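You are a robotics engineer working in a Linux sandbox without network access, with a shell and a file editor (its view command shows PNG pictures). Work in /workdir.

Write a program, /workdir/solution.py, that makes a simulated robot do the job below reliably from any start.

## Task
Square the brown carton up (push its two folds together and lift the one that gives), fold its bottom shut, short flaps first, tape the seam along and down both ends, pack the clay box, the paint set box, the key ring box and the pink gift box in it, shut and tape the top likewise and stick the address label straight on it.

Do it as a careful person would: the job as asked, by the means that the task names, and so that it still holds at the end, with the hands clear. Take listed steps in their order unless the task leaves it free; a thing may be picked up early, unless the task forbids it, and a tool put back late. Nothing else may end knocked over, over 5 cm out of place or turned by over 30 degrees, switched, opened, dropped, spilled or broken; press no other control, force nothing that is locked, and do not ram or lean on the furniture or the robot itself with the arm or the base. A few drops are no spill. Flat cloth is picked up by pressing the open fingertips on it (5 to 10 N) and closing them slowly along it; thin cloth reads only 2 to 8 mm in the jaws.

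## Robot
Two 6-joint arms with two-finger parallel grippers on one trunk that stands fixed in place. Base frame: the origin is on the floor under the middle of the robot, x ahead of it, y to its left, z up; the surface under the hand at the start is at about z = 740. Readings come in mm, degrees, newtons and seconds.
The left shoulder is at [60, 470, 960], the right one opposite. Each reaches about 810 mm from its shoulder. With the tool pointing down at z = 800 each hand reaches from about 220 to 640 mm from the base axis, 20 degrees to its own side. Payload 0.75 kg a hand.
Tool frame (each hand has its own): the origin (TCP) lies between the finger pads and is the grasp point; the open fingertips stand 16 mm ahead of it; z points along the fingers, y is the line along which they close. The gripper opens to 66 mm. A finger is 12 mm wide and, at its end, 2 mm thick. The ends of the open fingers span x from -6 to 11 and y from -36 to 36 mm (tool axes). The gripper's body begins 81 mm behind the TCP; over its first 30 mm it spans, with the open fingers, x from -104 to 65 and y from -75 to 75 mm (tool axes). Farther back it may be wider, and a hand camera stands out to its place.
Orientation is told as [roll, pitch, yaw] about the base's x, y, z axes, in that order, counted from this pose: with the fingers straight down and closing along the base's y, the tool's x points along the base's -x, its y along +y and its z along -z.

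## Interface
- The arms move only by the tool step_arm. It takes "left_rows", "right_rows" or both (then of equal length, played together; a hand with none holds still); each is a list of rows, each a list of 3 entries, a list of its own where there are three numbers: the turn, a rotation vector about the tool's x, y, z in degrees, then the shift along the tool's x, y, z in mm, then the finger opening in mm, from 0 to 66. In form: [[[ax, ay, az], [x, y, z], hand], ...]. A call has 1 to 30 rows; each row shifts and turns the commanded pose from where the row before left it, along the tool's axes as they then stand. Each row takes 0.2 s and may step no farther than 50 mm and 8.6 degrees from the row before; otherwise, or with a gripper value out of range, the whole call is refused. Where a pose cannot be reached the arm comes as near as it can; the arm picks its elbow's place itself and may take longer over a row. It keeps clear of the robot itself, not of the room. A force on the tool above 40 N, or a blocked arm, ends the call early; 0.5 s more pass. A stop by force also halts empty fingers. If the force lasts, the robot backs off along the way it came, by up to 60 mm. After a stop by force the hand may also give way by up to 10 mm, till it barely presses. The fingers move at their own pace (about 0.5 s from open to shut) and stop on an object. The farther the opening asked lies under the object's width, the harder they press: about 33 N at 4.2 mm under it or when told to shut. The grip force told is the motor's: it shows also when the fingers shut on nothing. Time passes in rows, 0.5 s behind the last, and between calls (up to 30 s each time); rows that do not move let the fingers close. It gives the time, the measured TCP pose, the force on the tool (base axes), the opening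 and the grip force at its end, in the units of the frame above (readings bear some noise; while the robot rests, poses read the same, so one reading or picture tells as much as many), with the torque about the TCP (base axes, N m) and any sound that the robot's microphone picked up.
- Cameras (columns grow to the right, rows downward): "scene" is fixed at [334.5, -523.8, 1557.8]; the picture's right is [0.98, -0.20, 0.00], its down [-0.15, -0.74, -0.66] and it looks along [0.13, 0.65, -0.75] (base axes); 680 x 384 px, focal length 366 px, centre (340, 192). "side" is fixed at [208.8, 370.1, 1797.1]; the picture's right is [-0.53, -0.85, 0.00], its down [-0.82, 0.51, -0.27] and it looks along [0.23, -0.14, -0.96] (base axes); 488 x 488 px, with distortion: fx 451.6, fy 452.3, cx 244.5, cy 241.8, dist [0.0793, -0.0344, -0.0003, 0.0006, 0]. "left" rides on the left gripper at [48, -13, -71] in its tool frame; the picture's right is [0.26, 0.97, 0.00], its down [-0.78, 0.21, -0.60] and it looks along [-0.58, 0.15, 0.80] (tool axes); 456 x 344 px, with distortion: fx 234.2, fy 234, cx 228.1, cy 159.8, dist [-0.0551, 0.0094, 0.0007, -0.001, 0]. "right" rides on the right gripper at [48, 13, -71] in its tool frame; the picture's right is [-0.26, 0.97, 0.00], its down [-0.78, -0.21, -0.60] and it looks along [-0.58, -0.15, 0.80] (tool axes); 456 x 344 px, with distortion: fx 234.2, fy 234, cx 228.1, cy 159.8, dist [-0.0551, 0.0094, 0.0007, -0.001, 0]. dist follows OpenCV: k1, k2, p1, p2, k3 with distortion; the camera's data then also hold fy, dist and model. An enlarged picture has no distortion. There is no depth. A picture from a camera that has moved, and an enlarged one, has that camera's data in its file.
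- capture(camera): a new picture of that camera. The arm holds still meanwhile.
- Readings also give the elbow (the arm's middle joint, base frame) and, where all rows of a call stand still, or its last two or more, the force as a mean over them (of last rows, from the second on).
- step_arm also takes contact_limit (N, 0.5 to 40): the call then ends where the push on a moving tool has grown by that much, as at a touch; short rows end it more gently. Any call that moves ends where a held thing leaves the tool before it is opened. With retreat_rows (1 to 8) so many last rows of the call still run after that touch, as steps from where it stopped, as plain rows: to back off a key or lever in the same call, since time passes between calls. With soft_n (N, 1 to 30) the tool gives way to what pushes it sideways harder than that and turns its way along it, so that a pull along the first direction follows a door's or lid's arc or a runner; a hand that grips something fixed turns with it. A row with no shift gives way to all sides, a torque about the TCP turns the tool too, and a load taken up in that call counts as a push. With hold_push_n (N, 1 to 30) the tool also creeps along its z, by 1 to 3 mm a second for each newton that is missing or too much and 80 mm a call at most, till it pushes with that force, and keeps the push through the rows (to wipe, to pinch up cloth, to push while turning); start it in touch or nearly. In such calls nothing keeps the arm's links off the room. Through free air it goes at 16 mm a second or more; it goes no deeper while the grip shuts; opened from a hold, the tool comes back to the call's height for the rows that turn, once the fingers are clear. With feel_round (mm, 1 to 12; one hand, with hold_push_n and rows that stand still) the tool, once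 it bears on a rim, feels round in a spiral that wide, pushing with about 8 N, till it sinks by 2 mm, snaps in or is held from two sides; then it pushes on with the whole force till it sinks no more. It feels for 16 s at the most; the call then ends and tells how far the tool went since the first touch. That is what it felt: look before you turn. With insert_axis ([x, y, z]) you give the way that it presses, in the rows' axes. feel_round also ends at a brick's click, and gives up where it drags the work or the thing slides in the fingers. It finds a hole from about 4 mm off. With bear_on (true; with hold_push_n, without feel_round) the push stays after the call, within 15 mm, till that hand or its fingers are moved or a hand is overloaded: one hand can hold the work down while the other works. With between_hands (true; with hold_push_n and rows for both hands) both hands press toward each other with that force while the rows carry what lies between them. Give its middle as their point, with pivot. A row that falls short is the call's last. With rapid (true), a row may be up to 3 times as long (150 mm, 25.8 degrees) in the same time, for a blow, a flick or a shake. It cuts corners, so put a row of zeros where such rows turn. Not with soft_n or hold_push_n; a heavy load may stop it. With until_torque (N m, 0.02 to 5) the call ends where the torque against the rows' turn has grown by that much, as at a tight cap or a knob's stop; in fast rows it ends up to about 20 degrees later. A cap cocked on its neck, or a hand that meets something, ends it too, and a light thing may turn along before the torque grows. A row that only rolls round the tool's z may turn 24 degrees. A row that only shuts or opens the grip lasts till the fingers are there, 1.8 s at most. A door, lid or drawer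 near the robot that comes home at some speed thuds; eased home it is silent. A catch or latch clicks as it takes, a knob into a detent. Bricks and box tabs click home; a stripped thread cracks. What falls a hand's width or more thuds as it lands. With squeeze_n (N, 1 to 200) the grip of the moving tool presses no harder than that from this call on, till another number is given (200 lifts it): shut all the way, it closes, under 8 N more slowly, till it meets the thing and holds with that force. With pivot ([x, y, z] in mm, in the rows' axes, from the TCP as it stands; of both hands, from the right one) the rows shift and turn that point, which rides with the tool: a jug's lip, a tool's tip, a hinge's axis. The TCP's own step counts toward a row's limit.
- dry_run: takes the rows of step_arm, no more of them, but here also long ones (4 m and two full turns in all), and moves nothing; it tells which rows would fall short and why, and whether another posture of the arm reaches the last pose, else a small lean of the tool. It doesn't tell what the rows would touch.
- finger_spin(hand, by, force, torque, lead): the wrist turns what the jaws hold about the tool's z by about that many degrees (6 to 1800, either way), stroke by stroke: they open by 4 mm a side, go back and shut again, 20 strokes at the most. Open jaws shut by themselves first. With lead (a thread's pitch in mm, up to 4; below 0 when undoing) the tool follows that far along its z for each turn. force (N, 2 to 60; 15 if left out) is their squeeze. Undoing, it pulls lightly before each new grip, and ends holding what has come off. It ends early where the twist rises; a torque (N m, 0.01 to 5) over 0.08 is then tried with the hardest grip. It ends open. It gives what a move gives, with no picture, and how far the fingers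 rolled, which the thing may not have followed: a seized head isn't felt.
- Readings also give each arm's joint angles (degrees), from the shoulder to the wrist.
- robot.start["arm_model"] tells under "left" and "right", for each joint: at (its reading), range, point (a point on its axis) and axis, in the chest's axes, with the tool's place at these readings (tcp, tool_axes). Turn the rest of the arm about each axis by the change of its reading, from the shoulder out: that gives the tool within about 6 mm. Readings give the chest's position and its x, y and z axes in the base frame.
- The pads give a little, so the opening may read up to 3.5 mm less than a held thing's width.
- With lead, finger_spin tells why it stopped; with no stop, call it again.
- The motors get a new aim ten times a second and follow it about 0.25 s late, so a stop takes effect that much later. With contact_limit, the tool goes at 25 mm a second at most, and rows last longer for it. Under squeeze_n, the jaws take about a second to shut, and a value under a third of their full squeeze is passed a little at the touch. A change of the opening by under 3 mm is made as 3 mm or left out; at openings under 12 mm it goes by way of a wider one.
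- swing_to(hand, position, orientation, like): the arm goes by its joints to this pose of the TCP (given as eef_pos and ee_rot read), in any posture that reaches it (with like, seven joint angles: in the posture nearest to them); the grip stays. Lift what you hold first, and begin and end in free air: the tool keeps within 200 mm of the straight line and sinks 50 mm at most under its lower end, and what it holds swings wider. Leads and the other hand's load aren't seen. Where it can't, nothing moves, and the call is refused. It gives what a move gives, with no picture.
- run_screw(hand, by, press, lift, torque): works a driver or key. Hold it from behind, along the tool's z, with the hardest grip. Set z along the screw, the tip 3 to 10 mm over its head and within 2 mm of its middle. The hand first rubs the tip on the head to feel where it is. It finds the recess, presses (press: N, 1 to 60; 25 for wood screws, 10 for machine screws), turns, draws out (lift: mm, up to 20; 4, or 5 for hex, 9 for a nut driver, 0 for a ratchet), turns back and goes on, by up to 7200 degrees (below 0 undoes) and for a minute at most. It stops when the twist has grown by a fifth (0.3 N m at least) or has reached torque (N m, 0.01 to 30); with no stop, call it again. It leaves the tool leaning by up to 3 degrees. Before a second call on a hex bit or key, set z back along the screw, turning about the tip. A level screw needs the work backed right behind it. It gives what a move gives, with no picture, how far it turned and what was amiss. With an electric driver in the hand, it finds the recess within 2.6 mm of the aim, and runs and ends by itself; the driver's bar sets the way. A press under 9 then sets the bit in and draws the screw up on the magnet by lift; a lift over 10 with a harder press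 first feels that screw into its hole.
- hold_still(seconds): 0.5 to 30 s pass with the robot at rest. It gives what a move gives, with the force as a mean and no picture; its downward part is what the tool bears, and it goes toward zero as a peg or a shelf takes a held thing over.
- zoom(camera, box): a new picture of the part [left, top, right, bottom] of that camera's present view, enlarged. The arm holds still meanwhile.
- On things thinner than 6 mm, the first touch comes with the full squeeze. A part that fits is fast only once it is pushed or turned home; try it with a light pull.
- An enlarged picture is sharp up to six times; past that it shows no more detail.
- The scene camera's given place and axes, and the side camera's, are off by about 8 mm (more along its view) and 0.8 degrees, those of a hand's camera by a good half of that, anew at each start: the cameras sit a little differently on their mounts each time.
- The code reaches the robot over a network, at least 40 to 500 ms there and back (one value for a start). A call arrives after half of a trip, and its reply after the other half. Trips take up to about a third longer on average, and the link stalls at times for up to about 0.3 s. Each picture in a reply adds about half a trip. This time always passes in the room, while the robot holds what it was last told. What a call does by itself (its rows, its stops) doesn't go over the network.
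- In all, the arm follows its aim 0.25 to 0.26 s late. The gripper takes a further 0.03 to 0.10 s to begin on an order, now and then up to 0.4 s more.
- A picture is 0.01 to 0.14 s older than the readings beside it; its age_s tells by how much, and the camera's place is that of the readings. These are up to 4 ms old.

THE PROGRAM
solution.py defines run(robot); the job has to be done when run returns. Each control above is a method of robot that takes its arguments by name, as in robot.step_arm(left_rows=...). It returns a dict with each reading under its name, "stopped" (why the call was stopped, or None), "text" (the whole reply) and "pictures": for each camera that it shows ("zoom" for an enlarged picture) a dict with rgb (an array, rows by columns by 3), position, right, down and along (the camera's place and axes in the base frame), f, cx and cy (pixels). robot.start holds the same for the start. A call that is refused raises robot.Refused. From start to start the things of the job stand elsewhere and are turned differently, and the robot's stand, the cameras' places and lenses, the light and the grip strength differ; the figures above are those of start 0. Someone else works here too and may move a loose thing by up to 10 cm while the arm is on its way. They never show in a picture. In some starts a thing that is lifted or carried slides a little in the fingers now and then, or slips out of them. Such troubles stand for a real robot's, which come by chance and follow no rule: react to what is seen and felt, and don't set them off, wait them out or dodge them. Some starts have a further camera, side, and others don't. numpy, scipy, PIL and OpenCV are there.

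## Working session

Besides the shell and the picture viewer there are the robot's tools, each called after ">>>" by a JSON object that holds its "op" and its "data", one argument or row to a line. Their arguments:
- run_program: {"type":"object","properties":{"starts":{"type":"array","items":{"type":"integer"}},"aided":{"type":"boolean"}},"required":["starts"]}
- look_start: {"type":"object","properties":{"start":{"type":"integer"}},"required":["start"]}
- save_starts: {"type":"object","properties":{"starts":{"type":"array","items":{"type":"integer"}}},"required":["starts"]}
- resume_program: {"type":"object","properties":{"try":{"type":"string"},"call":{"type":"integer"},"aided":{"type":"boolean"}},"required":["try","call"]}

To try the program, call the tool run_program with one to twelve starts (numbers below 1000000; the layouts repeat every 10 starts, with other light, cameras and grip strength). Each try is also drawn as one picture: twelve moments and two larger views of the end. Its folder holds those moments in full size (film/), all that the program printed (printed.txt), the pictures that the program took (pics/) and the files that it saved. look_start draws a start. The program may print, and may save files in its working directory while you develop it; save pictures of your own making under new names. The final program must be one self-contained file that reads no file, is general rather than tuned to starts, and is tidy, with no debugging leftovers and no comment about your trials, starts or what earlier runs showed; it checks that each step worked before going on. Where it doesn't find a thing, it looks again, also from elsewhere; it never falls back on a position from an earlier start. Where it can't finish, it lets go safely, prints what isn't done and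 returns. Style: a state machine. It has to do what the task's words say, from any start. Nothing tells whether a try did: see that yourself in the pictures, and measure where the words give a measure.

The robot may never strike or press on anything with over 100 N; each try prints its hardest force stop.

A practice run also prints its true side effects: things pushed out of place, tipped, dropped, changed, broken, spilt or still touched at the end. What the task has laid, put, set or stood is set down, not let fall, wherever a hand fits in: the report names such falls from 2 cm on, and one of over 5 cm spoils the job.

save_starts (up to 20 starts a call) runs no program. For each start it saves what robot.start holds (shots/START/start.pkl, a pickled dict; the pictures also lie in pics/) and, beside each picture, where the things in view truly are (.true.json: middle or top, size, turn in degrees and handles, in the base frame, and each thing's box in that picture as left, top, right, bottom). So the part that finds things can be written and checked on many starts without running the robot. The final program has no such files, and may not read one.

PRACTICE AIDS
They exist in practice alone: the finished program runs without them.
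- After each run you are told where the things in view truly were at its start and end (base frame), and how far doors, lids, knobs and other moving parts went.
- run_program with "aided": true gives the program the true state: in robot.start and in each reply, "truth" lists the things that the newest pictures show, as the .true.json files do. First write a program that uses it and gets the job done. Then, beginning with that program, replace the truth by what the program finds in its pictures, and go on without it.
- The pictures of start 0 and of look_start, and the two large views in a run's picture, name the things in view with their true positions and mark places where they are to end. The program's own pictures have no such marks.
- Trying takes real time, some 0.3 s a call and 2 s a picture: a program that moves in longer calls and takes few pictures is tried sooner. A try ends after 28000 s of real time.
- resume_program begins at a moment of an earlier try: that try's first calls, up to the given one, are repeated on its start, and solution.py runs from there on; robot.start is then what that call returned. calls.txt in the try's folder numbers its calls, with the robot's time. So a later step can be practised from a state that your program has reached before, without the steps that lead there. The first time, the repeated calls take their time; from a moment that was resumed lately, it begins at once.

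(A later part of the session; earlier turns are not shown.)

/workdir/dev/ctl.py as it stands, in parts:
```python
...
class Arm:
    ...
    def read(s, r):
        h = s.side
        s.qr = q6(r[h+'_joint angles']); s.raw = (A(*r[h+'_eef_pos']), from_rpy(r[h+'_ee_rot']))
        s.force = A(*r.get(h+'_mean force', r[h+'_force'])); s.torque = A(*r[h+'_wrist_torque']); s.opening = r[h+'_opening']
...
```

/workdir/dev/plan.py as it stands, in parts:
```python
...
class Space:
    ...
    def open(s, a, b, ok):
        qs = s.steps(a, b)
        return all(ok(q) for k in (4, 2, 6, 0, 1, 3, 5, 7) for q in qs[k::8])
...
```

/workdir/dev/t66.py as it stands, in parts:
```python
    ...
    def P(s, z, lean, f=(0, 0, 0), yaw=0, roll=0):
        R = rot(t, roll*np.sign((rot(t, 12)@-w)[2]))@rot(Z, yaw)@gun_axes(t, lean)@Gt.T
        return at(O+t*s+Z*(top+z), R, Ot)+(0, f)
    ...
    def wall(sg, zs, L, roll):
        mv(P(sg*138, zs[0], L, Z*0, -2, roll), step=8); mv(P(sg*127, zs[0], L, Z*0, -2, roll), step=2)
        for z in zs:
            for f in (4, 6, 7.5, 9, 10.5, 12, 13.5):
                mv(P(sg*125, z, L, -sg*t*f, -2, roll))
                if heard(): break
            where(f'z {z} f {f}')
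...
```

```bash
cd /workdir/dev; cat kin.py ctl.py
```

```text
import numpy as np, cv2, math, time
from scipy.spatial.transform import Rotation as Rot
A = lambda *v: np.array(v, float)
DOWN = np.diag([-1., 1., -1.])
def unit(v):
    v = np.asarray(v, float); return v / np.linalg.norm(v)
def rot(axis, deg):
    return cv2.Rodrigues(unit(axis) * math.radians(deg))[0]
def rotvec(R):
    return np.degrees(Rot.from_matrix(R).as_rotvec())
def from_rotvec(v):
    return cv2.Rodrigues(np.radians(np.asarray(v, float)))[0]
def from_rpy(rpy):
    return Rot.from_euler('xyz', rpy, degrees=True).as_matrix() @ DOWN
def to_rpy(R):
    return Rot.from_matrix(R @ DOWN).as_euler('xyz', degrees=True)
X, Y, Z = np.eye(3)
def aim(z, y):
    z = unit(z); y = unit(np.asarray(y, float) - z * np.dot(y, z))
    return np.column_stack([np.cross(y, z), y, z])
def aimx(z, x):
    z = unit(z); x = unit(np.asarray(x, float) - z * np.dot(x, z))
    return np.column_stack([x, np.cross(z, x), z])
SH = {'left': A(60, 470, 960), 'right': A(60, -470, 960)}
SG = {'left': -1., 'right': 1.}
L1, L2, L3, BEND = 305.9, 300., 199.8, 11.31
LIM = np.array([[-175, 175], [-104, 70], [2, 178], [-175, 175], [-105, 126], [-175, 175]], float)
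BASE = np.array([[0, 0, 1], [0, 1, 0], [-1, 0, 0]], float)
def turn(k, deg):
    c, s = math.cos(math.radians(deg)), math.sin(math.radians(deg))
    return np.array((((1, 0, 0), (0, c, -s), (0, s, c)), ((c, 0, s), (0, 1, 0), (-s, 0, c)), ((c, -s, 0), (s, c, 0), (0, 0, 1)))[k])
def fk(side, q, links=False):
    s = SG[side]
    R1 = turn(2, s * q[0])
    elbow = SH[side] + R1 @ turn(1, q[1] + BEND)[:, 2] * L1
    R3 = R1 @ turn(1, q[1] + q[2] - 90)
    wrist = elbow + R3[:, 0] * L2
    R = R3 @ turn(0, s * q[3]) @ turn(1, q[4]) @ turn(0, s * q[5]) @ BASE
    p = wrist + R[:, 2] * L3
    return (p, R, elbow, wrist) if links else (p, R)
def ik(side, p, R):
    """all elbow-up solutions (two wrist branches); none when out of reach"""
    s = SG[side]
    w = p - R[:, 2] * L3 - SH[side]
    r, d = math.hypot(w[0], w[1]), np.linalg.norm(w)
    if d > L1 + L2 - 0.5 or d < 60: return []
    az = math.degrees(math.atan2(w[1], w[0]))
    a = math.degrees(math.acos((L1 * L1 + d * d - L2 * L2) / (2 * L1 * d)))
    b = math.degrees(math.acos((L1 * L1 + L2 * L2 - d * d) / (2 * L1 * L2)))
    q2 = math.degrees(math.atan2(r, w[2])) - a - BEND
    q3 = 180 - b + BEND
    M = (rot(Z, az) @ rot(Y, q2 + q3 - 90)).T @ R @ BASE.T
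    out = []
    for g in (1, -1):
        q5 = g * math.degrees(math.acos(np.clip(M[0, 0], -1, 1)))
        q4 = math.degrees(math.atan2(g * M[1, 0], -g * M[2, 0]))
        q6 = math.degrees(math.atan2(g * M[0, 1], g * M[0, 2]))
        out.append(A(s * az, q2, q3, s * q4, q5, s * q6))
    return out
def margin(q):
    return float(np.min(np.minimum(q - LIM[:, 0], LIM[:, 1] - q)))
def q6(q7):
    return np.delete(np.asarray(q7, float), 2)
import pickle, os, json, sys, glob
SIDES = ('left', 'right')
np.set_printoptions(precision=1, suppress=True, linewidth=200)
SAG = A(.42, .17, .11, .5, .4, .5)
FRICTION = A(.08, .72, .28, .08, .14, .12)
def joint_axes(side, q):
    s = SG[side]; p, R, el, wr = fk(side, q, True)
    R1 = rot(Z, s*q[0]); R3 = R1@rot(Y, q[1]+q[2]-90); R4 = R3@rot(X, s*q[3])
    return np.array([s*Z, R1@Y, R1@Y, s*R3@X, R4@Y, s*R[:, 2]]), np.array([SH[side], SH[side], el, wr, wr, wr]), p, R
def gravity(side, q, load, push=None):
    ax, pt, p, R = joint_axes(side, q); sh, el, wr = pt[1:4]
    t = np.zeros(6)
    for m, c, k in ((.79, sh+(el-sh)*.67, 2), (.32, el+(wr-el)*.35, 3), (.41, el+(wr-el)*.85, 4), (.115, wr+R[:, 2]*45, 5), (.55, wr+R[:, 2]*100, 6), (load[0], p+R@load[1], 6)):
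        t[:k] += (ax[:k]*np.cross((c-pt[:k])/1000, -Z*9.81*m)).sum(1)
    if push is not None: t -= (ax*np.cross((p+R@push[1]-pt)/1000, push[0])).sum(1)
    return t
class Unreachable(Exception): pass
class Arm:
    push = np.zeros(3); point = A(0, 0, 16)
    def __init__(s, side, r):
        s.side = side; s.off = np.zeros(6); s.mount = np.zeros(6); s.load = (0., np.zeros(3)); s.jaw = 66.
        s.read(r); s.adopt(); s.cmd = s.raw
    def read(s, r):
        h = s.side
        s.qr = q6(r[h+'_joint angles']); s.raw = (A(*r[h+'_eef_pos']), from_rpy(r[h+'_ee_rot']))
        s.force = A(*r.get(h+'_mean force', r[h+'_force'])); s.torque = A(*r[h+'_wrist_torque']); s.opening = r[h+'_opening']
    @property
    def q(s): return s.qr+s.off
    @property
    def pose(s): return fk(s.side, s.q)
    def adopt(s):
        s.qd = s.q; s.push = np.zeros(3); s.goal = s.pose; s.way = np.zeros(6); s.bias = np.zeros(6); s.cmd = s.command()
    def solve(s, p, R, near=None):
        near = s.qd if near is None else near
        qs = [q for q in ik(s.side, p, R) if margin(q-s.off) > 0]
        if not qs: raise Unreachable(f'{s.side} {p} {R[:,2]}')
        return min(qs, key=lambda q: np.abs(q-near).sum())
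    def command(s):
        return fk(s.side, s.qd-s.off-SAG*gravity(s.side, s.qd, s.load, (s.push, s.point))+FRICTION*s.way+s.bias)
    def row(s, p, R, jaw, push=None):
        if push is not None: s.push = push
        q = s.solve(p, R)
        if np.abs(q-s.qd).max() > 40: raise Unreachable(f'{s.side} jump {s.qd} {q}')
        s.way = np.clip(s.way+(q-s.qd)/.12, -1, 1); s.qd = q; s.goal = (p, R); s.jaw = jaw
        p0, R0 = s.cmd; p1, R1 = s.command()
        v, d = rotvec(R0.T@R1), R0.T@(p1-p0)
        v *= min(1, 8.5/(np.linalg.norm(v)+1e-9)); d *= min(1, 49.5/(np.linalg.norm(d)+1e-9))
        s.cmd = (p0+R0@d, R0@from_rotvec(v))
        return [v.round(4).tolist(), d.round(3).tolist(), float(jaw)]
class Rig:
    def __init__(s, robot):
        s.robot = robot; s.r = robot.start; s.n = 0
        s.arm = {h: Arm(h, s.r) for h in SIDES}
        s.truth = {t['name']: t for t in s.r.get('truth', [])}
        s.f = open('log.txt', 'a'); s.k = 0; s.data = []
    def save(s, name):
        d = {k: v for k, v in s.__dict__.items() if k not in ('robot', 'f', 'data', 'arm', 'extra')}
        pickle.dump((d, {h: a.__dict__ for h, a in s.arm.items()}), open(f'ck_{name}.pkl', 'wb')); s.log('CKPT', name, s.n); print('CKPT', name, s.n)
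    def load(s, run, name):
        d, arms = pickle.load(open(glob.glob(f'/workdir/runs/{run}*/ck_{name}.pkl')[0], 'rb'))
        s.__dict__.update(d); s.k = 0
        for h in SIDES: s.arm[h].__dict__.update(arms[h])
    def log(s, *a):
        print(*a, file=s.f, flush=True)
    def call(s, name, **kw):
        s.n += 1
        r = getattr(s.robot, name)(**kw)
        if 'time_s' in r:
            s.r = r
            for a in s.arm.values(): a.read(r)
            if r['stopped']: s.log('  STOPPED', s.n, r['stopped'])
            for ln in r['text'].split('\n'):
                if not ln.startswith(('left_', 'right_', 'time_s', 'chest', 'stops so far', 'right joints', 'left joints')) and ln != r['stopped']: s.log('  NOTE', s.n, ln)
        if r.get('pictures'):
            for t in r.get('truth', []): s.truth[t['name']] = t
            s.seen = [t['name'] for t in r.get('truth', [])]
        return r
    def pose(s, h): return s.arm[h].pose
    def goal(s, h): return s.arm[h].goal
    def rep(s, tag, *hs):
        for h in hs or SIDES:
            a = s.arm[h]; p, R = a.pose
            s.log(f'{s.n} {tag} {h[0]} p', p, 'err', p-a.goal[0], rotvec(R@a.goal[1].T), 'F', a.force, 'o', a.opening)
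    def play(s, paths, **kw):
        n = max(len(v) for v in paths.values())
        for i in range(0, n, 30):
            rows = {h+'_rows': [s.arm[h].row(*path[min(j, len(path)-1)]) for j in range(i, min(n, i+30))] for h, path in paths.items()}
            r = s.call('step_arm', **rows, **kw)
            if r['stopped'] or 'out of reach' in r['text']:
                for h in paths: s.arm[h].adopt()
                return False
        return True
    def line(s, h, pts, step=20, turn=6, n=None):
        out = []; p0, R0 = s.goal(h); o = s.arm[h].jaw; f0 = s.arm[h].push
        for w in pts:
            p = p0 if w[0] is None else np.asarray(w[0], float)
            R = R0 if len(w) < 2 or w[1] is None else w[1]
            o = o if len(w) < 3 or w[2] is None else w[2]; f = f0 if len(w) < 4 else np.asarray(w[3], float)
            v = rotvec(R@R0.T)
            m = n or max(1, math.ceil(max(np.linalg.norm(p-p0)/step, np.linalg.norm(v)/turn, np.linalg.norm(f-f0)/5)))
            out += [(p0+(p-p0)*k/m, from_rotvec(v*k/m)@R0, o, f0+(f-f0)*k/m) for k in range(1, m+1)]
            p0, R0, f0 = p, R, f
        return out
    def move(s, h, *pts, step=20, turn=6, **kw):
        return s.play({h: s.line(h, pts, step, turn)}, **kw)
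    def move2(s, l, r, step=20, turn=6, n=None, **kw):
        return s.play({'left': s.line('left', l, step, turn, n), 'right': s.line('right', r, step, turn, n)}, **kw)
    def grip(s, h, o, **kw):
        return s.play({h: [s.goal(h)+(o,)]*2}, **kw)
    def swing(s, h, p, R, like=None):
        a = s.arm[h]; a.qd = a.solve(p, R, A(0, 0, 90, 0, 70, 0) if like is None else like); a.goal = (np.asarray(p, float), R)
        a.way = np.sign(a.qd-a.q); a.bias = np.zeros(6); a.cmd = a.command()
        s.call('swing_to', hand=h, position=a.cmd[0].round(2).tolist(), orientation=to_rpy(a.cmd[1]).round(3).tolist(), like=np.insert(a.qd-a.off, 2, 0).round(1).tolist())
    def settle(s, *hs, tol=1.2, n=3):
        for _ in range(n):
            paths = {}
            for h in hs:
                a = s.arm[h]
                if np.linalg.norm(a.pose[0]-a.goal[0]) > tol:
                    e = a.qd-a.q; k = np.abs(e) > A(.08, .1, .1, .25, .25, .5)
                    a.bias[k] += .8*e[k]; a.way[k] = np.sign(e[k]); paths[h] = [a.goal+(a.jaw,)]
            if not paths: return
            s.play(paths)
    def snap(s, name, at=None, size=400, cam='scene'):
        if at is None:
            r = s.call('capture', camera=cam); im = r['pictures'][cam]['rgb']
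        else:
            c = s.cams[cam]; v = np.array([c['right'], c['down'], c['along']]) @ (np.asarray(at)-c['position'])
            u = A(c['cx'], c['cy'])+c['f']*v[:2]/v[2]; d = c['f']*size/2/v[2]
            H, W = c['rgb'].shape[:2]
            r = s.call('zoom', camera=cam, box=[int(max(0, u[0]-d)), int(max(0, u[1]-d)), int(min(W, u[0]+d)), int(min(H, u[1]+d))])
            im = r['pictures']['zoom']['rgb']
            if cam == 'scene': im = im[:, (im.shape[1]-512)//2:(im.shape[1]+512)//2] if im.shape[1] > 512 else im
        s.k += 1
        cv2.imwrite(f's{s.k:03d}_{name}.jpg', im[:, :, ::-1])
        return r
    def tr(s, *keys):
        for nm in s.seen:
            if any(k in nm for k in keys):
                t = s.truth[nm]
                s.log('    T', nm.replace('brown ', ''), {k: v for k, v in t.items() if k not in ('name', 'box', 'moves', 'shut_open', 'size')})
    def ang(s):
        c = s.truth['brown carton']
        s.log('    T', c['centre'], 'yaw', c['yaw'], 'tilt', c['tilt'], ' '.join(''.join(w[0] for w in n.split()[2:]).replace('b', 'B', 1 if 'back' in n else 0)+'=%d' % s.truth[n]['now'] for n in sorted(s.seen) if 'now' in s.truth[n] and 'carton' in n))
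CAL = {1: {'left': [0.63, 0.36, -0.4, -1.19, -0.27, -2.04, 0.06, 0.27, 0.02, 0.42, 0.11, 4.02], 'right': [-0.62, -0.68, 1.21, 1.59, -1.2, -3.11, 1., 0.32, -0.03, 4.25, -0.6, 1.68]},
       9: {'left': [-0.3, 0.38, -0.37, 1.99, -0.94, 0.42, -0.04, 0.01, 0., 3.4, -3.83, -1.64], 'right': [-1.63, -0.1, -0.05, 3.24, 1.28, 4.37, 0.4, 0.23, 0.08, -5.45, -1.97, 7.67]}}
def begin(robot, run=None, name=None, start=9):
    g = Rig(robot)
    if run: g.load(run, name)
    else:
        g.cams = {k: v for k, v in robot.start['pictures'].items()}
        for h, a in g.arm.items():
            a.off = A(*CAL[start][h][:6]); a.mount = A(*CAL[start][h][6:]); a.adopt(); a.cmd = a.raw
    return g
def tip(p, R, d=16): return (np.asarray(p, float)-R[:, 2]*d, R)
def fresh(robot, run, name):
    g = begin(robot, run, name); g.r = robot.start
    for h, a in g.arm.items(): a.read(robot.start); a.adopt(); a.jaw = min(66, max(0, round(a.opening)))
    return g
```

```bash
cd /workdir/dev; for f in geo.py plan.py fold.py gun.py tt.py t66.py b.sh l.sh dry.py mos.py; do echo "#### $f"; cat $f; done
```

```text
#### geo.py
def lattice(lo, hi, step=14):
    ax = [np.linspace(a, b, max(2, int((b-a)/step)+2)) for a, b in zip(lo, hi)]
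    P = np.stack(np.meshgrid(*ax), -1).reshape(-1, 3)
    return P[((P == lo) | (P == hi)).sum(1) >= 2]
def finger_cloud():
    out = []
    for z in (16, 8, 0, -10, -20, -32, -45, -58, -72):
        t = min(1, (16-z)/62)
        for x in np.linspace(-6-20*t, 6+28*t, 3):
            out += [(x, 0, z), (x, 2+27*t, z)]
    return np.array(out)
FINGER = finger_cloud()
BODY = np.vstack([lattice((-30, -76, -100), (22, 76, -72)), lattice((-104, -27, -135), (-30, 27, -88)), lattice((38, -25, -87), (62, 25, -61)),
                  lattice((-35, -35, -225), (38, 35, -100), 22)])
def hand_cloud(jaw):
    f = FINGER+Y*jaw/2
    return np.vstack([f, f*A(1, -1, 1), BODY])
class Block:
    def __init__(s, centre, size, R=np.eye(3)):
        s.c = np.asarray(centre, float); s.half = np.asarray(size, float)/2; s.R = R
    def distance(s, P):
        d = np.abs((P-s.c)@s.R)-s.half
        return np.linalg.norm(np.maximum(d, 0), axis=-1)+np.minimum(d.max(-1), 0)
def clearance(p, R, jaw, blocks, skip=0):
    P = hand_cloud(jaw); P = P[P[:, 2] <= 16-skip]@R.T+p
    return min(b.distance(P).min() for b in blocks)
TABLE = Block((1000, 0, 700), (1440, 1600, 80))
STAND = Block((0, 0, 435), (400, 1400, 800))
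def at(P, R, local):
    return (np.asarray(P, float)-R@np.asarray(local, float), R)
def arm_cloud(h, q):
    p, R, el, wr = fk(h, q, True)
    return np.linspace(wr, el, 8)
def best_pose(h, point, local, jaw, blocks, want, spread=60, skip=30, rolls=range(0, 360, 15), pen=0.1):
    res = []
    for a in range(0, spread+1, 8):
        for b in range(0, 360, 20 if a else 360):
            B = aimx(want, A(.1, .2, 1)); d = B@rot(Z, b)@rot(X, a)@Z
            for roll in rolls:
                R = aimx(d, A(.001, 0, 1))@rot(Z, roll); p, _ = at(point, R, local)
                for q in ik(h, p, R):
                    if margin(q) < 10 or abs(q[3]) > 110 or abs(q[4]) < 18: continue
                    c = min(clearance(p, R, jaw, blocks, skip), min(k.distance(arm_cloud(h, q)).min() for k in blocks)-35)
                    res.append((c-pen*a, c, d, roll, q, R))
    return sorted(res, key=lambda r: -r[0])
#### plan.py
def hand_balls(jaw):
    """the hand as spheres [x, y, z, radius] in the tool frame"""
    b = [(2*k, s*(jaw/2+1+4.2*k), 12-19*k, 7+7.5*k) for s in (-1, 1) for k in (0, .5, 1, 1.7, 2.4, 3.2)]
    b += [(-4, y, -88, 29) for y in (-56, -28, 0, 28, 56)]
    b += [(-80, 0, -112, 36), (-48, 0, -108, 33), (50, -10, -74, 22), (50, 10, -74, 22), (0, 0, -125, 44), (0, 0, -165, 44), (0, 0, -205, 44)]
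    return np.array(b)
def arm_balls(h, q, jaw, held=None):
    p, R, elbow, wrist = fk(h, q, True); b = hand_balls(jaw)
    if held is not None: b = np.vstack([b, held])
    links = np.vstack([np.linspace(wrist, elbow, 8)[1:], np.linspace(elbow, SH[h], 7)[1:-1]])
    return np.vstack([b[:, :3]@R.T+p, links]), np.append(b[:, 3], np.full(len(links), 42.)), wrist
class Space:
    """joint space of one arm among blocks and the other arm"""
    def __init__(s, h, jaw, blocks, other, held=None, off=0):
        s.h, s.jaw, s.held, s.other, s.off = h, jaw, held, other, off
        s.c, s.R, s.half = (np.array([getattr(b, k) for b in blocks]) for k in ('c', 'R', 'half'))
    def room(s, q):
        P, r, wrist = arm_balls(s.h, q, s.jaw, s.held)
        if margin(q-s.off) < 2 or q[2] > 170 or q[2] < 20 or abs(q[4]) < 12 or (wrist[0] < 265 and wrist[2] < 912): return -1e3
        d = np.abs((P-s.c[:, None])@s.R)-s.half[:, None]
        d = np.linalg.norm(np.maximum(d, 0), axis=-1)+np.minimum(d.max(-1), 0)
        e = np.linalg.norm(P[:, None]-s.other[0], axis=-1)-s.other[1]-10
        return min((d-r).min(), (e-r[:, None]).min())
    def steps(s, a, b):
        return np.linspace(a, b, 2+int(np.abs(b-a)@A(10, 10, 7, 4, 4, 2)/22))[1:]
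    def open(s, a, b, ok):
        qs = s.steps(a, b)
        return all(ok(q) for k in (4, 2, 6, 0, 1, 3, 5, 7) for q in qs[k::8])
    def path(s, a, b, gap=22):
        ends = [(q, s.room(q)) for q in (a, b)]
        ok = lambda q: s.room(q) > min([gap]+[c-2+np.abs(q-e).max()*.8 for e, c in ends])
        if s.open(a, b, ok): return [a, b]
        rng = np.random.default_rng(0); trees = [[[a]], [[b]]]
        for i in range(1500):
            mine, theirs = trees[i % 2], trees[1-i % 2]
            k = rng.random(); q = a+(b-a)*k+rng.normal(size=6)*A(14, 18, 22, 16, 18, 16)*(1+i/300)-A(0, 12, 6, 0, 0, 0)
            near = lambda tree, q: min(tree, key=lambda w: np.abs(w[-1]-q).sum())
            w = near(mine, q); q = w[-1]+(q-w[-1])*min(1, (6+30*rng.random())/np.abs(q-w[-1]).max())
            if not s.open(w[-1], q, ok): continue
            mine.append(w+[q]); v = near(theirs, q)
            if s.open(q, v[-1], ok):
                way = w+[q]+v[::-1]; way = way[::-1] if i % 2 else way
                out, j = [a], 0
                while j < len(way)-1:
                    j = next(k for k in range(len(way)-1, j, -1) if k == j+1 or s.open(way[j], way[k], ok)); out.append(way[j])
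                return out
        raise Unreachable(f'no free way for the {s.h} arm')
def space(g, h, jaw=None, blocks=None):
    a, o = g.arm[h], g.arm[OTHER[h]]
    return Space(h, a.jaw if jaw is None else jaw, g.blocks() if blocks is None else blocks, arm_balls(o.side, o.qd, o.jaw, o.held), a.held, a.off)
OTHER = {'left': 'right', 'right': 'left'}
Arm.held = None
def joint_rows(h, way, jaw, step=42, turn=7.5):
    rows = []
    for a, b in zip(way, way[1:]):
        ps = [fk(h, q) for q in np.linspace(a, b, 9)]
        n = max(max(np.linalg.norm(u[0]-v[0])/step, np.linalg.norm(rotvec(u[1].T@v[1]))/turn) for u, v in zip(ps, ps[1:]))*8
        rows += [fk(h, q)+(jaw,) for q in np.linspace(a, b, 1+math.ceil(max(n, np.abs(b-a).max()/12, 1e-3)))[1:]]
    return rows
def go(g, h, p, R, jaw=None, **kw):
    a = g.arm[h]; jaw = a.jaw if jaw is None else jaw
    qs = [q for q in ik(h, p, R) if q[4]*a.qd[4] > 0 and margin(q-a.off) > 2]
    if not qs: raise Unreachable(f'{h} {p} {R[:,2]} {ik(h, p, R)}')
    S = space(g, h, max(jaw, a.jaw)); t = time.process_time()
    way = S.path(a.qd, qs[0]); g.log('  go', h, len(way), 'room %.0f %.0f' % (S.room(a.qd), S.room(qs[0])), 'cpu %.1f' % (time.process_time()-t), qs[0])
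    return g.play({h: joint_rows(h, way, jaw, **kw)})
Rig.go = go
Rig.extra = []
ROOM = [TABLE, STAND, Block((755, 350, 873), (230, 420, 270)), Block((500, 760, 1000), (2000, 260, 2000))]
Rig.blocks = lambda g: ROOM+[Block((495, -250, 778), (120, 118, 76)), Block((430, -250, 815), (40, 76, 4))]+g.extra
def carton_block(O, e, top=992):
    return Block(A(O[0], O[1], (740+top)/2), (227, 157, top-740), np.column_stack([e, np.cross(Z, e), Z]))
#### fold.py
def sin(d): return math.sin(math.radians(d))
def cos(d): return math.cos(math.radians(d))
def push_pose(H, n, al, r, t, flip=1, out=0, side=0):
    """closed fingertips on a flap hinged at H with outward normal n"""
    e = np.cross(Z, n); R = aimx(-n*sin(t)-Z*cos(t), flip*e)
    d = out+3.5+2*abs(sin(90-t-al))
    return at(H+n*(d*cos(al)-r*sin(al))+Z*(r*cos(al)+d*sin(al))+e*side, R, (0, 0, 16))+(0,)
def fork_pose(H, n, w, al, r=45, out=0, side=0, t=65, psi=35):
    """open jaws: inner tip on the end flap, outer pad on the long flap at side w"""
    f = -n*cos(psi)-w*sin(psi); R = aimx(f*sin(t)-Z*cos(t), -Z)
    s = np.sign(R[:, 1]@w); d = out+3.5+6*abs(sin(90-t-al))
    return at(H+n*(d*cos(al)-r*sin(al))+Z*(r*cos(al)+d*sin(al))+w*(78.5-66*cos(psi)+side), R, (0, -s*33, 16))+(66,)
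def frame(g):
    """standing carton from truth: centre on the table, unit vector toward the 'left' end, unit vector toward the back wall"""
    c = g.truth['brown carton']; e = rot(Z, c['yaw']+180)@X; w = np.cross(e, Z)
    return A(*c['centre'][:2], 0)+w*76.75, e, w
def two_pose(H, n, al, r, t, out=0, side=0, flip=1):
    """open jaws, both tips on the flap"""
    R = aimx(-n*sin(t)-Z*cos(t), -flip*(n*cos(t)-Z*sin(t))); d = out+3.5+6*abs(sin(90-t-al))
    return at(H+n*(d*cos(al)-r*sin(al))+Z*(r*cos(al)+d*sin(al))+np.cross(Z, n)*side, R, (0, 0, 16))+(66,)
def straddle(H, n, c, depth, jaw, flip=1, roll=12, side=0):
    """jaws astride the end wall hinged at H; their middle lies c inside it"""
    R = aim(-Z, flip*n); R = R@rot(Y, roll)
    return at(H-n*c-Z*depth+np.cross(Z, n)*side, R, (0, 0, 16))+(jaw,)
#### gun.py
PIVOT = A(-194, 33.5, -15); NIP = A(0, 0, 8); GUN_MASS = .55; GUN_COM = A(-120, 50, -3)
def gun_axes(t, lean):
    gx = -Z*cos(lean)-t*sin(lean); gz = np.cross(Z, t)
    return np.column_stack([gx, np.cross(gz, gx), gz])
def gun_in_tool(slant):
    return rot(Y, slant)@np.column_stack([Z, -Y, X])
def gun_tool(C, G, slant):
    return at(C+G@PIVOT, G@gun_in_tool(slant).T, NIP)
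def gun_state(g, h='right', log=True):
    """gun pose in the tool frame from truth, taking gy = -tool y"""
    t = g.truth['red tape gun']; p, R = g.pose(h)
    v = R.T@(A(*t['centre'])-A(*t['handles'][0]))
    sl = math.degrees(math.atan2(v[0], v[2]))
    inpl = math.degrees(math.atan2(-v[1], math.hypot(v[0], v[2])))-10.25
    Gt = gun_in_tool(sl)@rot(Z, inpl)
    Ot = R.T@(A(*t['centre'])-p) - Gt@A(-141.5, 50.5, 0)
    if log: g.log('    gun slant %.1f inplane %.1f' % (sl, inpl), 'pivot in gun', Gt.T@(NIP-Ot), 'open', g.r[h+'_opening'], 'roller', p+R@Ot, 'seen' if 'red tape gun' in g.seen else 'STALE')
    if 'DRY' in os.environ: Gt = gun_in_tool(70); Ot = NIP-Gt@PIVOT
    return Ot, Gt
def gun_balls(Ot, Gt):
    b = np.array([(0, 5, 0, 36), (-35, 15, 0, 38), (-110, 58, 0, 66), (-180, 33, 0, 30), (-280, 33, 0, 24)], float)
    b[:, :3] = b[:, :3]@Gt.T+Ot
    return b
def gun_arc(Cr, G, k, slant, yaw=0):
    c = Cr+G@A(10, 0, -29); K = rot(G[:, 1], k)
    p, R = gun_tool(c+K@(Cr-c), K@G, slant)
    return at(p+R@NIP, rot(Z, yaw)@R, NIP)
def peek(g, cam='side'):
    g.snap('x', cam=cam); os.remove(f's{g.k:03d}_x.jpg')
def propped(Cr, G0, k, rho, psi, slant, dz=0):
    G = rot(Z, psi)@G0@rot(Y, k)@rot(X, rho); d = G.T@-Z
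    low = np.append(12.5*unit(d[:2]+A(1e-3, 0)), -29)
    return gun_tool(A(Cr[0], Cr[1], 740+dz)-Z*(G@low)[2], G, slant)
PROP = np.array([(0, 0, 0, 86), (22, 0, -10, 64), (40, 15, -20, 64), (52, 40, -26, 64), (62, 65, -28, 64)], float)
def prop_path(Cr, G0, a, b, dz=-2):
    return [propped(Cr, G0, *[np.interp(u, range(5), PROP[:, i]) for i in range(4)], dz*min(1, 3*u)) for u in np.linspace(a, b, 1+round(abs(b-a)*5))]
#### tt.py
class T:
    def __init__(s, g, ds=-3):
        s.g = g; g.snap('s', cam='side'); os.remove(f's{g.k:03d}_s.jpg'); O, s.t, s.w = frame(g); s.O = O+s.t*ds
        s.Gt = gun_in_tool(53); s.Ot = Z*12-s.Gt@A(-225, 34.5, -10); g.arm['right'].point = s.Ot
    def pose(s, x, z, lean, w=0):
        R = gun_axes(s.t, lean)@s.Gt.T
        return (s.O+s.t*x+s.w*w+Z*(920.5+z)-R@s.Ot, R)
    def look(s, n, at=-100, size=260, cam='scene'):
        g = s.g; g.call('hold_still', seconds=.5); g.snap(n, cam='side'); os.remove(f's{g.k:03d}_{n}.jpg')
        f = g.f; g.f = open(os.devnull, 'w'); o, Gt = gun_state(g); g.f = f; p, R = g.pose('right'); c = p+R@o-s.O; gx = (R@Gt)[:, 0]
        g.log(g.n, n, 'roller s %.1f w %.1f z %.1f lean %.1f' % (c@s.t, c@s.w, c[2]-920.5, math.degrees(math.atan2(-gx@s.t, -gx[2]))), 'err', np.array([s.t, s.w, Z])@(p-g.goal('right')[0]), 'carton', g.truth['brown carton']['centre'])
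        g.snap(n, s.O+s.t*at+Z*900, size, cam=cam)
def setup(robot, run, name):
    g = begin(robot, run, name); k = T(g)
    if 'DRY' in os.environ: k.O, k.t, k.w = A(421, -42, 0), rot(Z, 141)@X, -rot(Z, 141)@Y; k.Gt = gun_in_tool(70); k.Ot = NIP-k.Gt@PIVOT; g.truth['red tape gun'] = dict(centre=[455,-405,769],yaw=0,handles=[[361,-422,769]])
    else: k.Ot, k.Gt = gun_state(g)
    g.arm['right'].point = k.Ot; g.arm['right'].held = gun_balls(k.Ot, k.Gt)
    mv = lambda *w, **kw: g.move('right', *w, **dict(dict(step=5, turn=2), **kw))
    def st(*w, **kw):
        mv(*w, **kw); p, R = g.pose('right'); c = p+R@k.Ot-k.O
        g.log(g.n, 's %.1f w %.1f z %.1f' % (c@k.t, c@k.w, c[2]-920.5), g.arm['right'].push)
    return g, k, k.t, k.w, k.pose, mv, st
#### t66.py
def run(robot):
    g = begin(robot, '079', 'ready'); a = g.arm['right']
    O, t = A(433, -28, 0), rot(Z, 140)@X; w = np.cross(t, Z); top = 844.6
    peek(g); Ot, Gt = gun_state(g); a.point = Ot; a.held = gun_balls(Ot, Gt)
    def P(s, z, lean, f=(0, 0, 0), yaw=0, roll=0):
        R = rot(t, roll*np.sign((rot(t, 12)@-w)[2]))@rot(Z, yaw)@gun_axes(t, lean)@Gt.T
        return at(O+t*s+Z*(top+z), R, Ot)+(0, f)
    mv = lambda *x, **kw: g.move('right', *x, **dict(dict(step=6, turn=2.5), **kw))
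    def where(n):
        peek(g); f = g.f; g.f = open(os.devnull, 'w'); o, G = gun_state(g); g.f = f; p, R = g.pose('right'); c = p+R@o-O; gx = (R@G)[:, 0]
        g.log(g.n, n, 'roller s %.1f w %.1f z %.1f lean %.1f' % (c@t, c@w, c[2]-top, math.degrees(math.atan2(-gx@t, -gx[2]))), 'err', np.array([t, w, Z])@(p-g.goal('right')[0]), g.truth['brown carton']['centre'], g.r['right_opening'])
    heard = lambda: 'heard' in g.r['text'] and 'rip' in g.r['text'].split('heard')[-1]
    def wall(sg, zs, L, roll):
        mv(P(sg*138, zs[0], L, Z*0, -2, roll), step=8); mv(P(sg*127, zs[0], L, Z*0, -2, roll), step=2)
        for z in zs:
            for f in (4, 6, 7.5, 9, 10.5, 12, 13.5):
                mv(P(sg*125, z, L, -sg*t*f, -2, roll))
                if heard(): break
            where(f'z {z} f {f}')
    wall(-1, (-44, -27, -9), -54, 0)
    mv(P(-135, 0, -52), P(-135, 26, -25), P(-112, 28, -5)); g.snap('wall', O+Z*830, 400)
    peek(g); Ot, Gt = gun_state(g)
    mv(P(-106, 13, 0, -Z*10))
    for s in range(-88, -15, 18): mv(P(s, 13, 0, -Z*10))
    where('half')
    pL, RL = g.goal('left'); g.move('left', (pL, RL, 66, Z*0), (pL+Z*40,), (pL+Z*60+w*170,))
    for s in range(2, 112, 18): mv(P(s, 13, s*.3, -Z*10))
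    mv(P(106, 13, 50, -Z*10)); where('end')
    u = rot(Z, 74)@X; R2 = aimx(-Z*cos(42)-u*sin(42), u); p2 = at(O+Z*top-t*5+w*15, R2, (0, 0, 16))[0]
    g.extra = [carton_block(O, t, top+2)]; g.go('left', p2+Z*35+w*40, R2, 0); g.move('left', (p2+Z*8,)); g.move('left', (p2+Z*2, R2, 0, -Z*24), step=5); g.snap('hold', O+Z*830, 400); g.ang()
    g.save('hold')
    mv(P(104, 28, 52), P(134, 28, 58))
    wall(1, (4, -13, -31), 74, 12)
    mv(P(140, -4, 62, Z*0, 0, 8)); mv(P(190, 40, 52), step=8)
    pL, RL = g.goal('left'); g.move('left', (pL, RL, 0, Z*0), (pL+Z*50,)); g.go('left', A(400, 330, 1000), DOWN)
    g.snap('done', O+Z*830, 400, 'side'); peek(g); Ot, Gt = gun_state(g)
    pr = prop_path(g.Cr, g.G0, 4, 0)
    mv(P(100, 70, 30), P(-130, 70, -10), (pr[0][0]+Z*110, pr[0][1]), step=20, turn=5); mv(pr[0], step=10); a.load = (.33, NIP); a.held = None
    mv(*pr[:16], step=12, turn=6); g.grip('right', 0, squeeze_n=14); mv(*pr[16:], step=12, turn=6)
    a.load = (0, NIP); a.point = A(0, 0, 16); g.grip('right', 50, squeeze_n=200); p, R = g.goal('right'); g.move('right', (p-R[:, 2]*80,)); g.snap('gun', cam='right'); g.tr('gun'); g.snap('done', O+Z*830, 400)
    g.save('taped')
#### b.sh
#!/bin/bash
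cd /workdir/dev; cat kin.py ctl.py geo.py plan.py "$@" > ../solution.py
#### l.sh
#!/bin/bash
d=$(ls -d /workdir/runs/* | sort -V | tail -1); [ -n "$RUN" ] && d=$(ls -d /workdir/runs/${RUN}_*); cat $d/log.txt | cut -c1-${W:-260}
#### dry.py
"""kinematic dry run of solution.py with a perfect fake robot"""
import sys,pickle,os,shutil
os.makedirs('/tmp/dry',exist_ok=True); os.chdir('/tmp/dry'); open('log.txt','w')
exec(open('/workdir/solution.py').read())
st=pickle.load(open(f'/workdir/shots/{sys.argv[1] if len(sys.argv)>1 else 9}/start.pkl','rb'))
st['truth']=sum([json.load(open(f))['things'] for f in glob.glob(f'/workdir/shots/{sys.argv[1] if len(sys.argv)>1 else 9}/pics/*.true.json')],[])
class Fake: start=st
def call(s,name,**kw):
    s.n+=1; s.seen=[]
    if name in('step_arm','swing_to'):
        for h,a in s.arm.items():
            a.qr=a.qd-a.off; a.raw=fk(h,a.qr)
            if h+'_rows' in kw or kw.get('hand')==h: print(s.n,name,h,len(kw.get(h+'_rows',[])),a.qd.round(0),a.goal[0])
    return dict(st,text='',stopped=None,pictures={k:st['pictures']['scene'] for k in ('zoom','scene','left','right','side')})
Rig.call=call; Rig.ang=lambda s:0
run(Fake)
#### mos.py
import sys, cv2, numpy as np, glob, os
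# usage: mos.py cols width file...   (files relative to the newest run unless they exist)
cols, w = int(sys.argv[1]), int(sys.argv[2])
run = os.environ.get('RUN')
run = glob.glob(f'/workdir/runs/{run}_*')[0] if run else sorted(glob.glob('/workdir/runs/*'), key=lambda p:int(os.path.basename(p).split('_')[0]))[-1]
fs = []
for a in sys.argv[3:]:
    g = sorted(glob.glob(a)) or sorted(glob.glob(f'{run}/{a}')) or sorted(glob.glob(f'{run}/{a}.png')) or sorted(glob.glob(f'{run}/{a}.jpg'))
    fs += g
ims = []
for f in fs:
    im = cv2.imread(f)
    if im is None: continue
    im = cv2.resize(im, (w, int(im.shape[0]*w/im.shape[1])), interpolation=cv2.INTER_AREA if im.shape[1]>w else cv2.INTER_CUBIC)
    t = os.path.basename(f)[:-4]
    if len(set(os.path.dirname(x) for x in fs))>1: t = f.split('/runs/')[-1].split('/')[0]+' '+t
    cv2.putText(im, t, (4,14), 0, 0.45, (0,0,0), 3); cv2.putText(im, t, (4,14), 0, 0.45, (0,255,255), 1)
    ims.append(im)
rows = []
for i in range(0, len(ims), cols):
    r = ims[i:i+cols]; h = max(x.shape[0] for x in r)
    r = [np.pad(x, ((0,h-x.shape[0]),(0,0),(0,0))) for x in r] + [np.zeros((h,w,3),np.uint8)]*(cols-len(r))
    rows.append(np.hstack(r))
cv2.imwrite('/workdir/pics/m.png', np.vstack(rows)); print(run, len(ims), np.vstack(rows).shape)
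```

```bash
cd /workdir/dev; for f in t55.py t60.py t65.py; do echo "#### $f"; cat $f; done
```

```text
#### t55.py
def run(robot):
    g, k, t, w, P, mv, st = setup(robot, '062', 'near')
    g.arm['right'].load = (.66, g.arm['right'].load[1])
    def Q(s, z, lean, w, yaw, roll=0):
        p, R = P(s, z, lean, w); return at(p+R@k.Ot, rot(t, roll)@rot(Z, yaw)@R, k.Ot)
    heard = lambda: 'heard' in g.r['text'] and 'rip' in g.r['text'].split('heard')[-1]
    def wall(sg, L, y, roll):
        zs = (-10, -28, -46)[::sg]
        mv(Q(sg*136, zs[0], L, 0, y, roll), step=8); mv(Q(sg*127, zs[0], L, 0, y, roll), step=2)
        for z in zs:
            st(Q(sg*125, z, L, 0, y, roll)+(0, -sg*t*4))
            for f in range(6, 21, 1):
                mv(Q(sg*125, z, L, 0, y, roll)+(0, -sg*t*f))
                if heard(): break
            g.log('Z', z, 'f', f, g.r['right_opening']); k.look('w', sg*110, 250, 'side' if sg > 0 else 'scene')
    pL, RL = g.goal('left'); g.move('left', (pL, RL, 66, -Z*24))
    g.play({'right': [g.goal('right')+(0,)]*3}, squeeze_n=20); g.log(g.r['right_grip_force'])
    wall(-1, -60, -2, 0)
    st(P(-135, 0, -55, 0)+(0, t*0), P(-135, 24, -25, 0), P(-112, 26, -5, 0), turn=3, step=6)
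    k.look('over'); k.Ot, k.Gt = gun_state(g)
    st(P(-108, 12, 0, 0)+(0, -Z*10))
    for s in range(-92, -19, 18): st(P(s, 12, 0, 0))
    pL, RL = g.goal('left'); g.move('left', (pL, RL, 66, Z*0), (pL+Z*40,), (pL+Z*60+w*170,))
    for s in range(-2, 110, 18): st(P(s, 12, s*.3, 0))
    st(P(106, 12, 50, 0))
    u = rot(Z, 74)@X; R2 = aimx(-Z*cos(42)-u*sin(42), u); p2 = at(k.O+Z*920.5-t*5+w*15, R2, (0, 0, 16))[0]
    g.extra = [carton_block(k.O, t, 922)]; g.go('left', p2+Z*35+w*40, R2, 0); g.move('left', (p2+Z*8,)); g.move('left', (p2, R2, 0, -Z*24), step=5); k.look('hold', 0, 400); g.ang()
    g.save('hold')
    st(P(104, 26, 52, 0)+(0, t*0), P(132, 26, 58, 0))
    wall(1, 76, -2, 12*np.sign((rot(t, 12)@-w)[2]))
    st(P(138, -4, 62, 0)+(0, t*0)); st(P(190, 30, 52, 0), step=8)
    k.look('down', 0, 400, 'side'); k.look('down', 0, 400); g.save('done')
#### t60.py
def run(robot):
    g, k, t, w, P, mv, st = setup(robot, '072', 'done'); C = A(400, 0, 860); O = k.O
    def look(n, cam='scene'): g.rep(n); g.snap(n, C, 560, cam=cam); g.ang()
    a = g.arm['right']
    pL, RL = g.goal('left'); g.move('left', (pL, RL, 0, Z*0), (pL+Z*50,)); g.extra = [carton_block(O, t, 922)]
    g.go('left', A(400, 330, 1000), DOWN)
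    G = np.eye(3); Cr = A(455, -405, 769)-G@A(-141.5, 50.5, 0)
    p, R = gun_arc(Cr, G, 50, 62, -12)
    g.go('right', p+Z*50, R, step=30, turn=5); peek(g); gun_state(g)
    g.move('right', (p, R), step=8); a.load = (.33, NIP); a.held = None
    g.move('right', *[gun_arc(Cr, G, k, max(62, 84-k), -6-k*.12) for k in range(45, -1, -5)], step=10); g.rep('down', 'right')
    a.load = (0, NIP); g.grip('right', 50); p, R = g.goal('right'); g.move('right', (p-R[:, 2]*80,)); g.snap('gun', A(455, -405, 769), 500); g.tr('gun')
    g.save('nogun')
    a.point = A(0, 0, 16)
    def left(O, z, out=0, f=0): 
        return tip(O+w*(78.5+out+4)+Z*z, aimx(-(w*1+t*.75+Z*.6), -Z))+(0, -w*f)
    def right(O, z, pitch, roll, out=0, f=0):
        R = rot(w, roll-160)@aimx(w, -Z); R = R@rot(Y, -pitch*np.sign(R[2, 0]))
        return tip(O-w*(78.5+out+6*sin(pitch))+Z*z, R)+(66, w*f)
    FL, SG_ = -1, 1
    g.go('left', *left(O, 842, 30)[:3]); g.go('right', A(330, -300, 1000), rot(Z, 40)@DOWN, 66)
    p, R = right(O, 842, 25, 0, 60)[:2]; g.log(ik('right', p, R)); g.swing('right', p+Z*50, R, like=A(50, 10, 130, 0, -30, -160)); g.move('right', right(O, 842, 25, 0, 30))
    two = lambda *ws, **kw: g.move2([left(x[0], x[1], *x[4:]) for x in ws], [right(*x) for x in ws], **kw)
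    two((O, 842, 25, 0, 3, 0), step=6); two((O, 842, 25, 0, 0, 9), step=2); look('grasp')
    O2 = A(400, 30, 0)
    two((O, 870, 20, 0, 0, 9), (O2, 925, 0, 0, 0, 9), step=10, turn=3); look('up')
    two(*[(O2, 925, 0, SG_*r, 0, 9) for r in (45, 90)], turn=5); look('90')
    two(*[(O2, 925, 0, SG_*r, 0, 9) for r in (135, 180)], turn=5); look('180')
    two((O2, 890, 15, SG_*180, 0, 9), (O2, 830, 27, SG_*180, 0, 9), step=10, turn=3); two((O2, 817, 27, SG_*180, 0, 9), step=3); look('down')
    two((O2, 817, 27, SG_*180, 2, 0), (O2, 830, 27, SG_*180, 30, 0), step=5); look('free'); g.tr('carton')
    g.save('flipped')
#### t65.py
def run(robot):
    g = begin(robot, '077', 'shorts'); C = A(420, -40, 860)
    def look(n, cam='side'): g.rep(n); g.snap(n, C, 480, cam=cam); g.ang()
    O, t = A(424, -43, 0), rot(Z, 140)@X; w = np.cross(t, Z); e = t; H = 843
    g.extra = [Block(O+Z*815, (227, 280, 150), np.column_stack([t, -w, Z]))]
    g.move2([(g.goal('left')[0]+Z*30+t*40+w*30,)], [(g.goal('right')[0]+Z*30-w*40,)])
    def both(al, r=50, out=0, f=0):
        lw = np.interp(al, [0, 90], [29, 42]); d = out+5.5; res = []
        for k in (1, -1):
            n = w*k; R = aim(-n*sin(lw)-(Z*cos(25)+k*e*sin(25))*cos(lw), w)
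            res.append(tip(O-t*15+n*(76.75+d*cos(al)-r*sin(al))+Z*(H+r*cos(al)+d*sin(al)), R)+(0, -f*(n*cos(al)+Z*sin(al))))
        return res
    def go(ws, **kw): g.move2([x[0] for x in ws], [x[1] for x in ws], **kw)
    s = both(-72, 88, 0)
    g.go('right', s[1][0]+Z*60, *s[1][1:3]); g.go('left', s[0][0]+Z*60, *s[0][1:3]); go([s])
    go([both(-60, 65, 0, 3), both(-24, 50, 0, 6)], step=6)
    go([both(a, out=-2, f=9) for a in np.arange(-20, 93, 4)]); look('shut')
    g.move('left', *[both(a)[0] for a in np.arange(85, 10, -10)])
    def truth():
        if 'DRY' in os.environ: return O, t, w
        c = g.truth['brown carton']; t_ = rot(Z, c['yaw'])@X; w_ = np.cross(t_, Z); return A(*c['centre'][:2], 0)+w_*76.75, t_, w_
    look('rel'); O, t, w = truth()
    g.extra = [carton_block(O, t, 905)]
    g.move('left', (g.goal('left')[0]+w*20+Z*35,))
    RL = aimx(-Z*cos(35)-t*sin(35), t); P = O+t*42
    g.go('left', *tip(P+w*32+Z*(H+80), RL), 66)
    g.move('left', tip(P+w*32+Z*(H+45), RL), tip(P+w*10+Z*(H+26), RL)+(66, -Z*5), tip(P+Z*(H+8), RL)+(66, -Z*9), tip(P+Z*(H+4), RL)+(66, -Z*24), step=6); look('astride')
    p, R = g.goal('right'); g.move('right', (p, R, 0, Z*0), (p-w*60+Z*40,)); g.extra = [carton_block(O, t, H+5)]; look('alone')
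    g.save('astride')
    b = g.truth['red tape gun'] if 'DRY' not in os.environ else dict(centre=[463,-412,769], yaw=-9)
    G0 = rot(Z, b['yaw']); Cr = A(*b['centre'])-G0@A(-141.5, 50.5, 0); a = g.arm['right']
    p, R = propped(Cr, G0, *PROP[0])
    g.go('right', p-R[:, 2]*70, R, 50); g.move('right', (p, R), step=10); g.settle('right'); g.grip('right', 0, squeeze_n=14); g.log(g.r['right_grip_force'], g.r['right_opening'])
    a.load = (.33, NIP)
    g.move('right', *prop_path(Cr, G0, 0, 1), step=12); peek(g); gun_state(g); g.log(g.r['right_grip_force'])
    g.grip('right', 0, squeeze_n=20); g.log(g.r['right_grip_force'], g.r['right_opening'])
    g.move('right', *prop_path(Cr, G0, 1, 4), step=12); peek(g); gun_state(g); g.log(g.r['right_grip_force']); g.snap('prop', Cr+Z*100, 600)
    Gt = gun_in_tool(64); Ot = NIP-Gt@PIVOT; a.load = (.66, Ot+Gt@GUN_COM); a.held = gun_balls(Ot, Gt)
    g.move('right', (g.goal('right')[0]+Z*110,), gun_tool(O-t*150+Z*(H+30), gun_axes(t, -20), 64), step=20, turn=5); peek(g); gun_state(g); g.snap('gun', O+Z*950, 700)
    g.Cr, g.G0 = Cr, G0; g.save('ready')
```

```bash
cd /workdir/dev; sed -i 's/Gt = gun_in_tool(70); Ot = NIP-Gt@PIVOT/Gt = gun_in_tool(62); Ot = NIP-Gt@PIVOT/' gun.py
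python3 - <<'E'
s=open('t66.py').read()
s=s.replace("for s in range(-88, -15, 18): mv(P(s, 13, 0, -Z*10))","for s in range(-88, -15, 18): mv(P(s, 13, 0, -Z*10, 0, RO(s)))")
s=s.replace("for s in range(2, 112, 18): mv(P(s, 13, s*.3, -Z*10))","for s in range(2, 112, 18): mv(P(s, 13, s*.4, -Z*10, 0, RO(s)))")
s=s.replace("    wall(-1,","    RO = lambda s: np.interp(s, [-100, -40, 40, 100], [0, 3, 3, 0])\n    wall(-1,")
s=s.replace("wall(1, (4, -13, -31), 74, 12)","wall(1, (4, -13, -31), 74, 16)").replace("P(190, 40, 52)","P(165, 25, 60)")
open('t66.py','w').write(s)
E
./b.sh fold.py gun.py tt.py t66.py; DRY=1 python3 dry.py 9 2>&1 | cut -c1-140 | tail -75
```

```text
422 step_arm right 22 [  6.  58.  57.  84.  61. -52.] [ 677.6 -231.   889.7]
423 step_arm right 6 [  7.  56.  60.  86.  61. -54.] [ 669.1 -224.   889.7]
424 step_arm right 1 [  7.  56.  61.  86.  60. -55.] [ 667.6 -222.7  889.7]
425 step_arm right 1 [  7.  56.  61.  86.  60. -55.] [ 667.6 -222.7  889.7]
426 step_arm right 1 [  7.  56.  61.  86.  60. -55.] [ 667.6 -222.7  889.7]
427 step_arm right 1 [  7.  56.  61.  86.  60. -55.] [ 667.6 -222.7  889.7]
428 step_arm right 1 [  7.  56.  61.  86.  60. -55.] [ 667.6 -222.7  889.7]
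429 step_arm right 1 [  7.  56.  61.  86.  60. -55.] [ 667.6 -222.7  889.7]
430 step_arm right 1 [  7.  56.  61.  86.  60. -55.] [ 667.6 -222.7  889.7]
432 step_arm right 3 [  7.  54.  61.  85.  61. -53.] [ 667.6 -222.7  906.7]
433 step_arm right 1 [  7.  54.  61.  85.  61. -53.] [ 667.6 -222.7  906.7]
434 step_arm right 1 [  7.  54.  61.  85.  61. -53.] [ 667.6 -222.7  906.7]
435 step_arm right 1 [  7.  54.  61.  85.  61. -53.] [ 667.6 -222.7  906.7]
436 step_arm right 1 [  7.  54.  61.  85.  61. -53.] [ 667.6 -222.7  906.7]
437 step_arm right 1 [  7.  54.  61.  85.  61. -53.] [ 667.6 -222.7  906.7]
438 step_arm right 1 [  7.  54.  61.  85.  61. -53.] [ 667.6 -222.7  906.7]
440 step_arm right 3 [  7.  52.  61.  84.  61. -50.] [ 667.6 -222.7  924.7]
441 step_arm right 1 [  7.  52.  61.  84.  61. -50.] [ 667.6 -222.7  924.7]
442 step_arm right 1 [  7.  52.  61.  84.  61. -50.] [ 667.6 -222.7  924.7]
443 step_arm right 1 [  7.  52.  61.  84.  61. -50.] [ 667.6 -222.7  924.7]
444 step_arm right 1 [  7.  52.  61.  84.  61. -50.] [ 667.6 -222.7  924.7]
445 step_arm right 1 [  7.  52.  61.  84.  61. -50.] [ 667.6 -222.7  924.7]
446 step_arm right 1 [  7.  52.  61.  84.  61. -50.] [ 667.6 -222.7  924.7]
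448 step_arm right 30 [ 20.  25.  78.  63.  39. -58.] [ 599.9 -157.7 1049.2]
449 step_arm right 9 [ 27.  18.  84.  53.  28. -57.] [ 562.7 -126.4 1066.7]
452 step_arm right 5 [ 31.  17.  89.  52.  22. -59.] [ 545.  -111.6 1055.4]
453 step_arm right 4 [ 33.  16.  89.  47.  20. -53.] [ 532.5  -98.4 1055.3]
454 step_arm right 4 [ 36.  16.  89.  40.  19. -45.] [ 520.7  -84.5 1055.1]
455 step_arm right 4 [ 38.  16.  89.  32.  19. -37.] [ 508.9  -70.5 1054.8]
456 step_arm right 4 [ 41.  16.  88.  25.  19. -29.] [ 496.5  -57.4 1054.7]
457 step_arm right 3 [ 43.  16.  89.  20.  18. -22.] [ 482.7  -45.8 1054.7]
459 step_arm left 16 [36. 23. 92.  4. 30. -7.] [505.4 132.9 920.1]
460 step_arm right 4 [ 46.  15.  90.  10.  17. -13.] [ 466.8  -32.5 1055.1]
461 step_arm right 8 [ 53.  15.  89. -23.  18.  16.] [ 433.8   -4.7 1057.4]
462 step_arm right 8 [ 61.  16.  88. -45.  23.  35.] [ 400.7   23.  1056.5]
463 step_arm right 8 [ 68.  19.  87. -60.  30.  46.] [ 366.    48.4 1052.8]
464 step_arm right 8 [ 74.  22.  84. -69.  38.  51.] [ 331.6   73.  1045.9]
465 step_arm right 8 [ 80.  27.  80. -75.  45.  52.] [ 298.2   97.1 1036. ]
466 step_arm right 7 [ 85.  33.  74. -78.  52.  49.] [ 267.1  121.6 1023.1]
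467 step_arm right 3 [ 87.  37.  72. -81.  56.  47.] [ 257.3  129.7 1010.4]
469 step_arm left 12 [ 35.  48.  56.  44.  66. -86.] [475.1  21.2 891.5]
470 step_arm left 3 [ 39.  50.  59.  45.  61. -86.] [449.4  -9.4 864.5]
471 step_arm left 5 [ 39.  50.  59.  45.  60. -86.] [449.4  -9.4 858.5]
CKPT hold 472
473 step_arm right 10 [ 91.  45.  59. -81.  63.  38.] [ 220.6  160.6 1005.8]
Traceback (most recent call last):
  File "/workdir/dev/dry.py", line 16, in <module>
    run(Fake)
    ~~~^^^^^^
  File "<string>", line 455, in run
  File "<string>", line 435, in wall
  File "<string>", line 429, in <lambda>
  File "<string>", line 168, in move
  File "<string>", line 150, in play
  File "<string>", line 105, in row
  File "<string>", line 99, in solve
Unreachable: right [214.4 198.  941. ] [ 0.9  0.3 -0.3]
```

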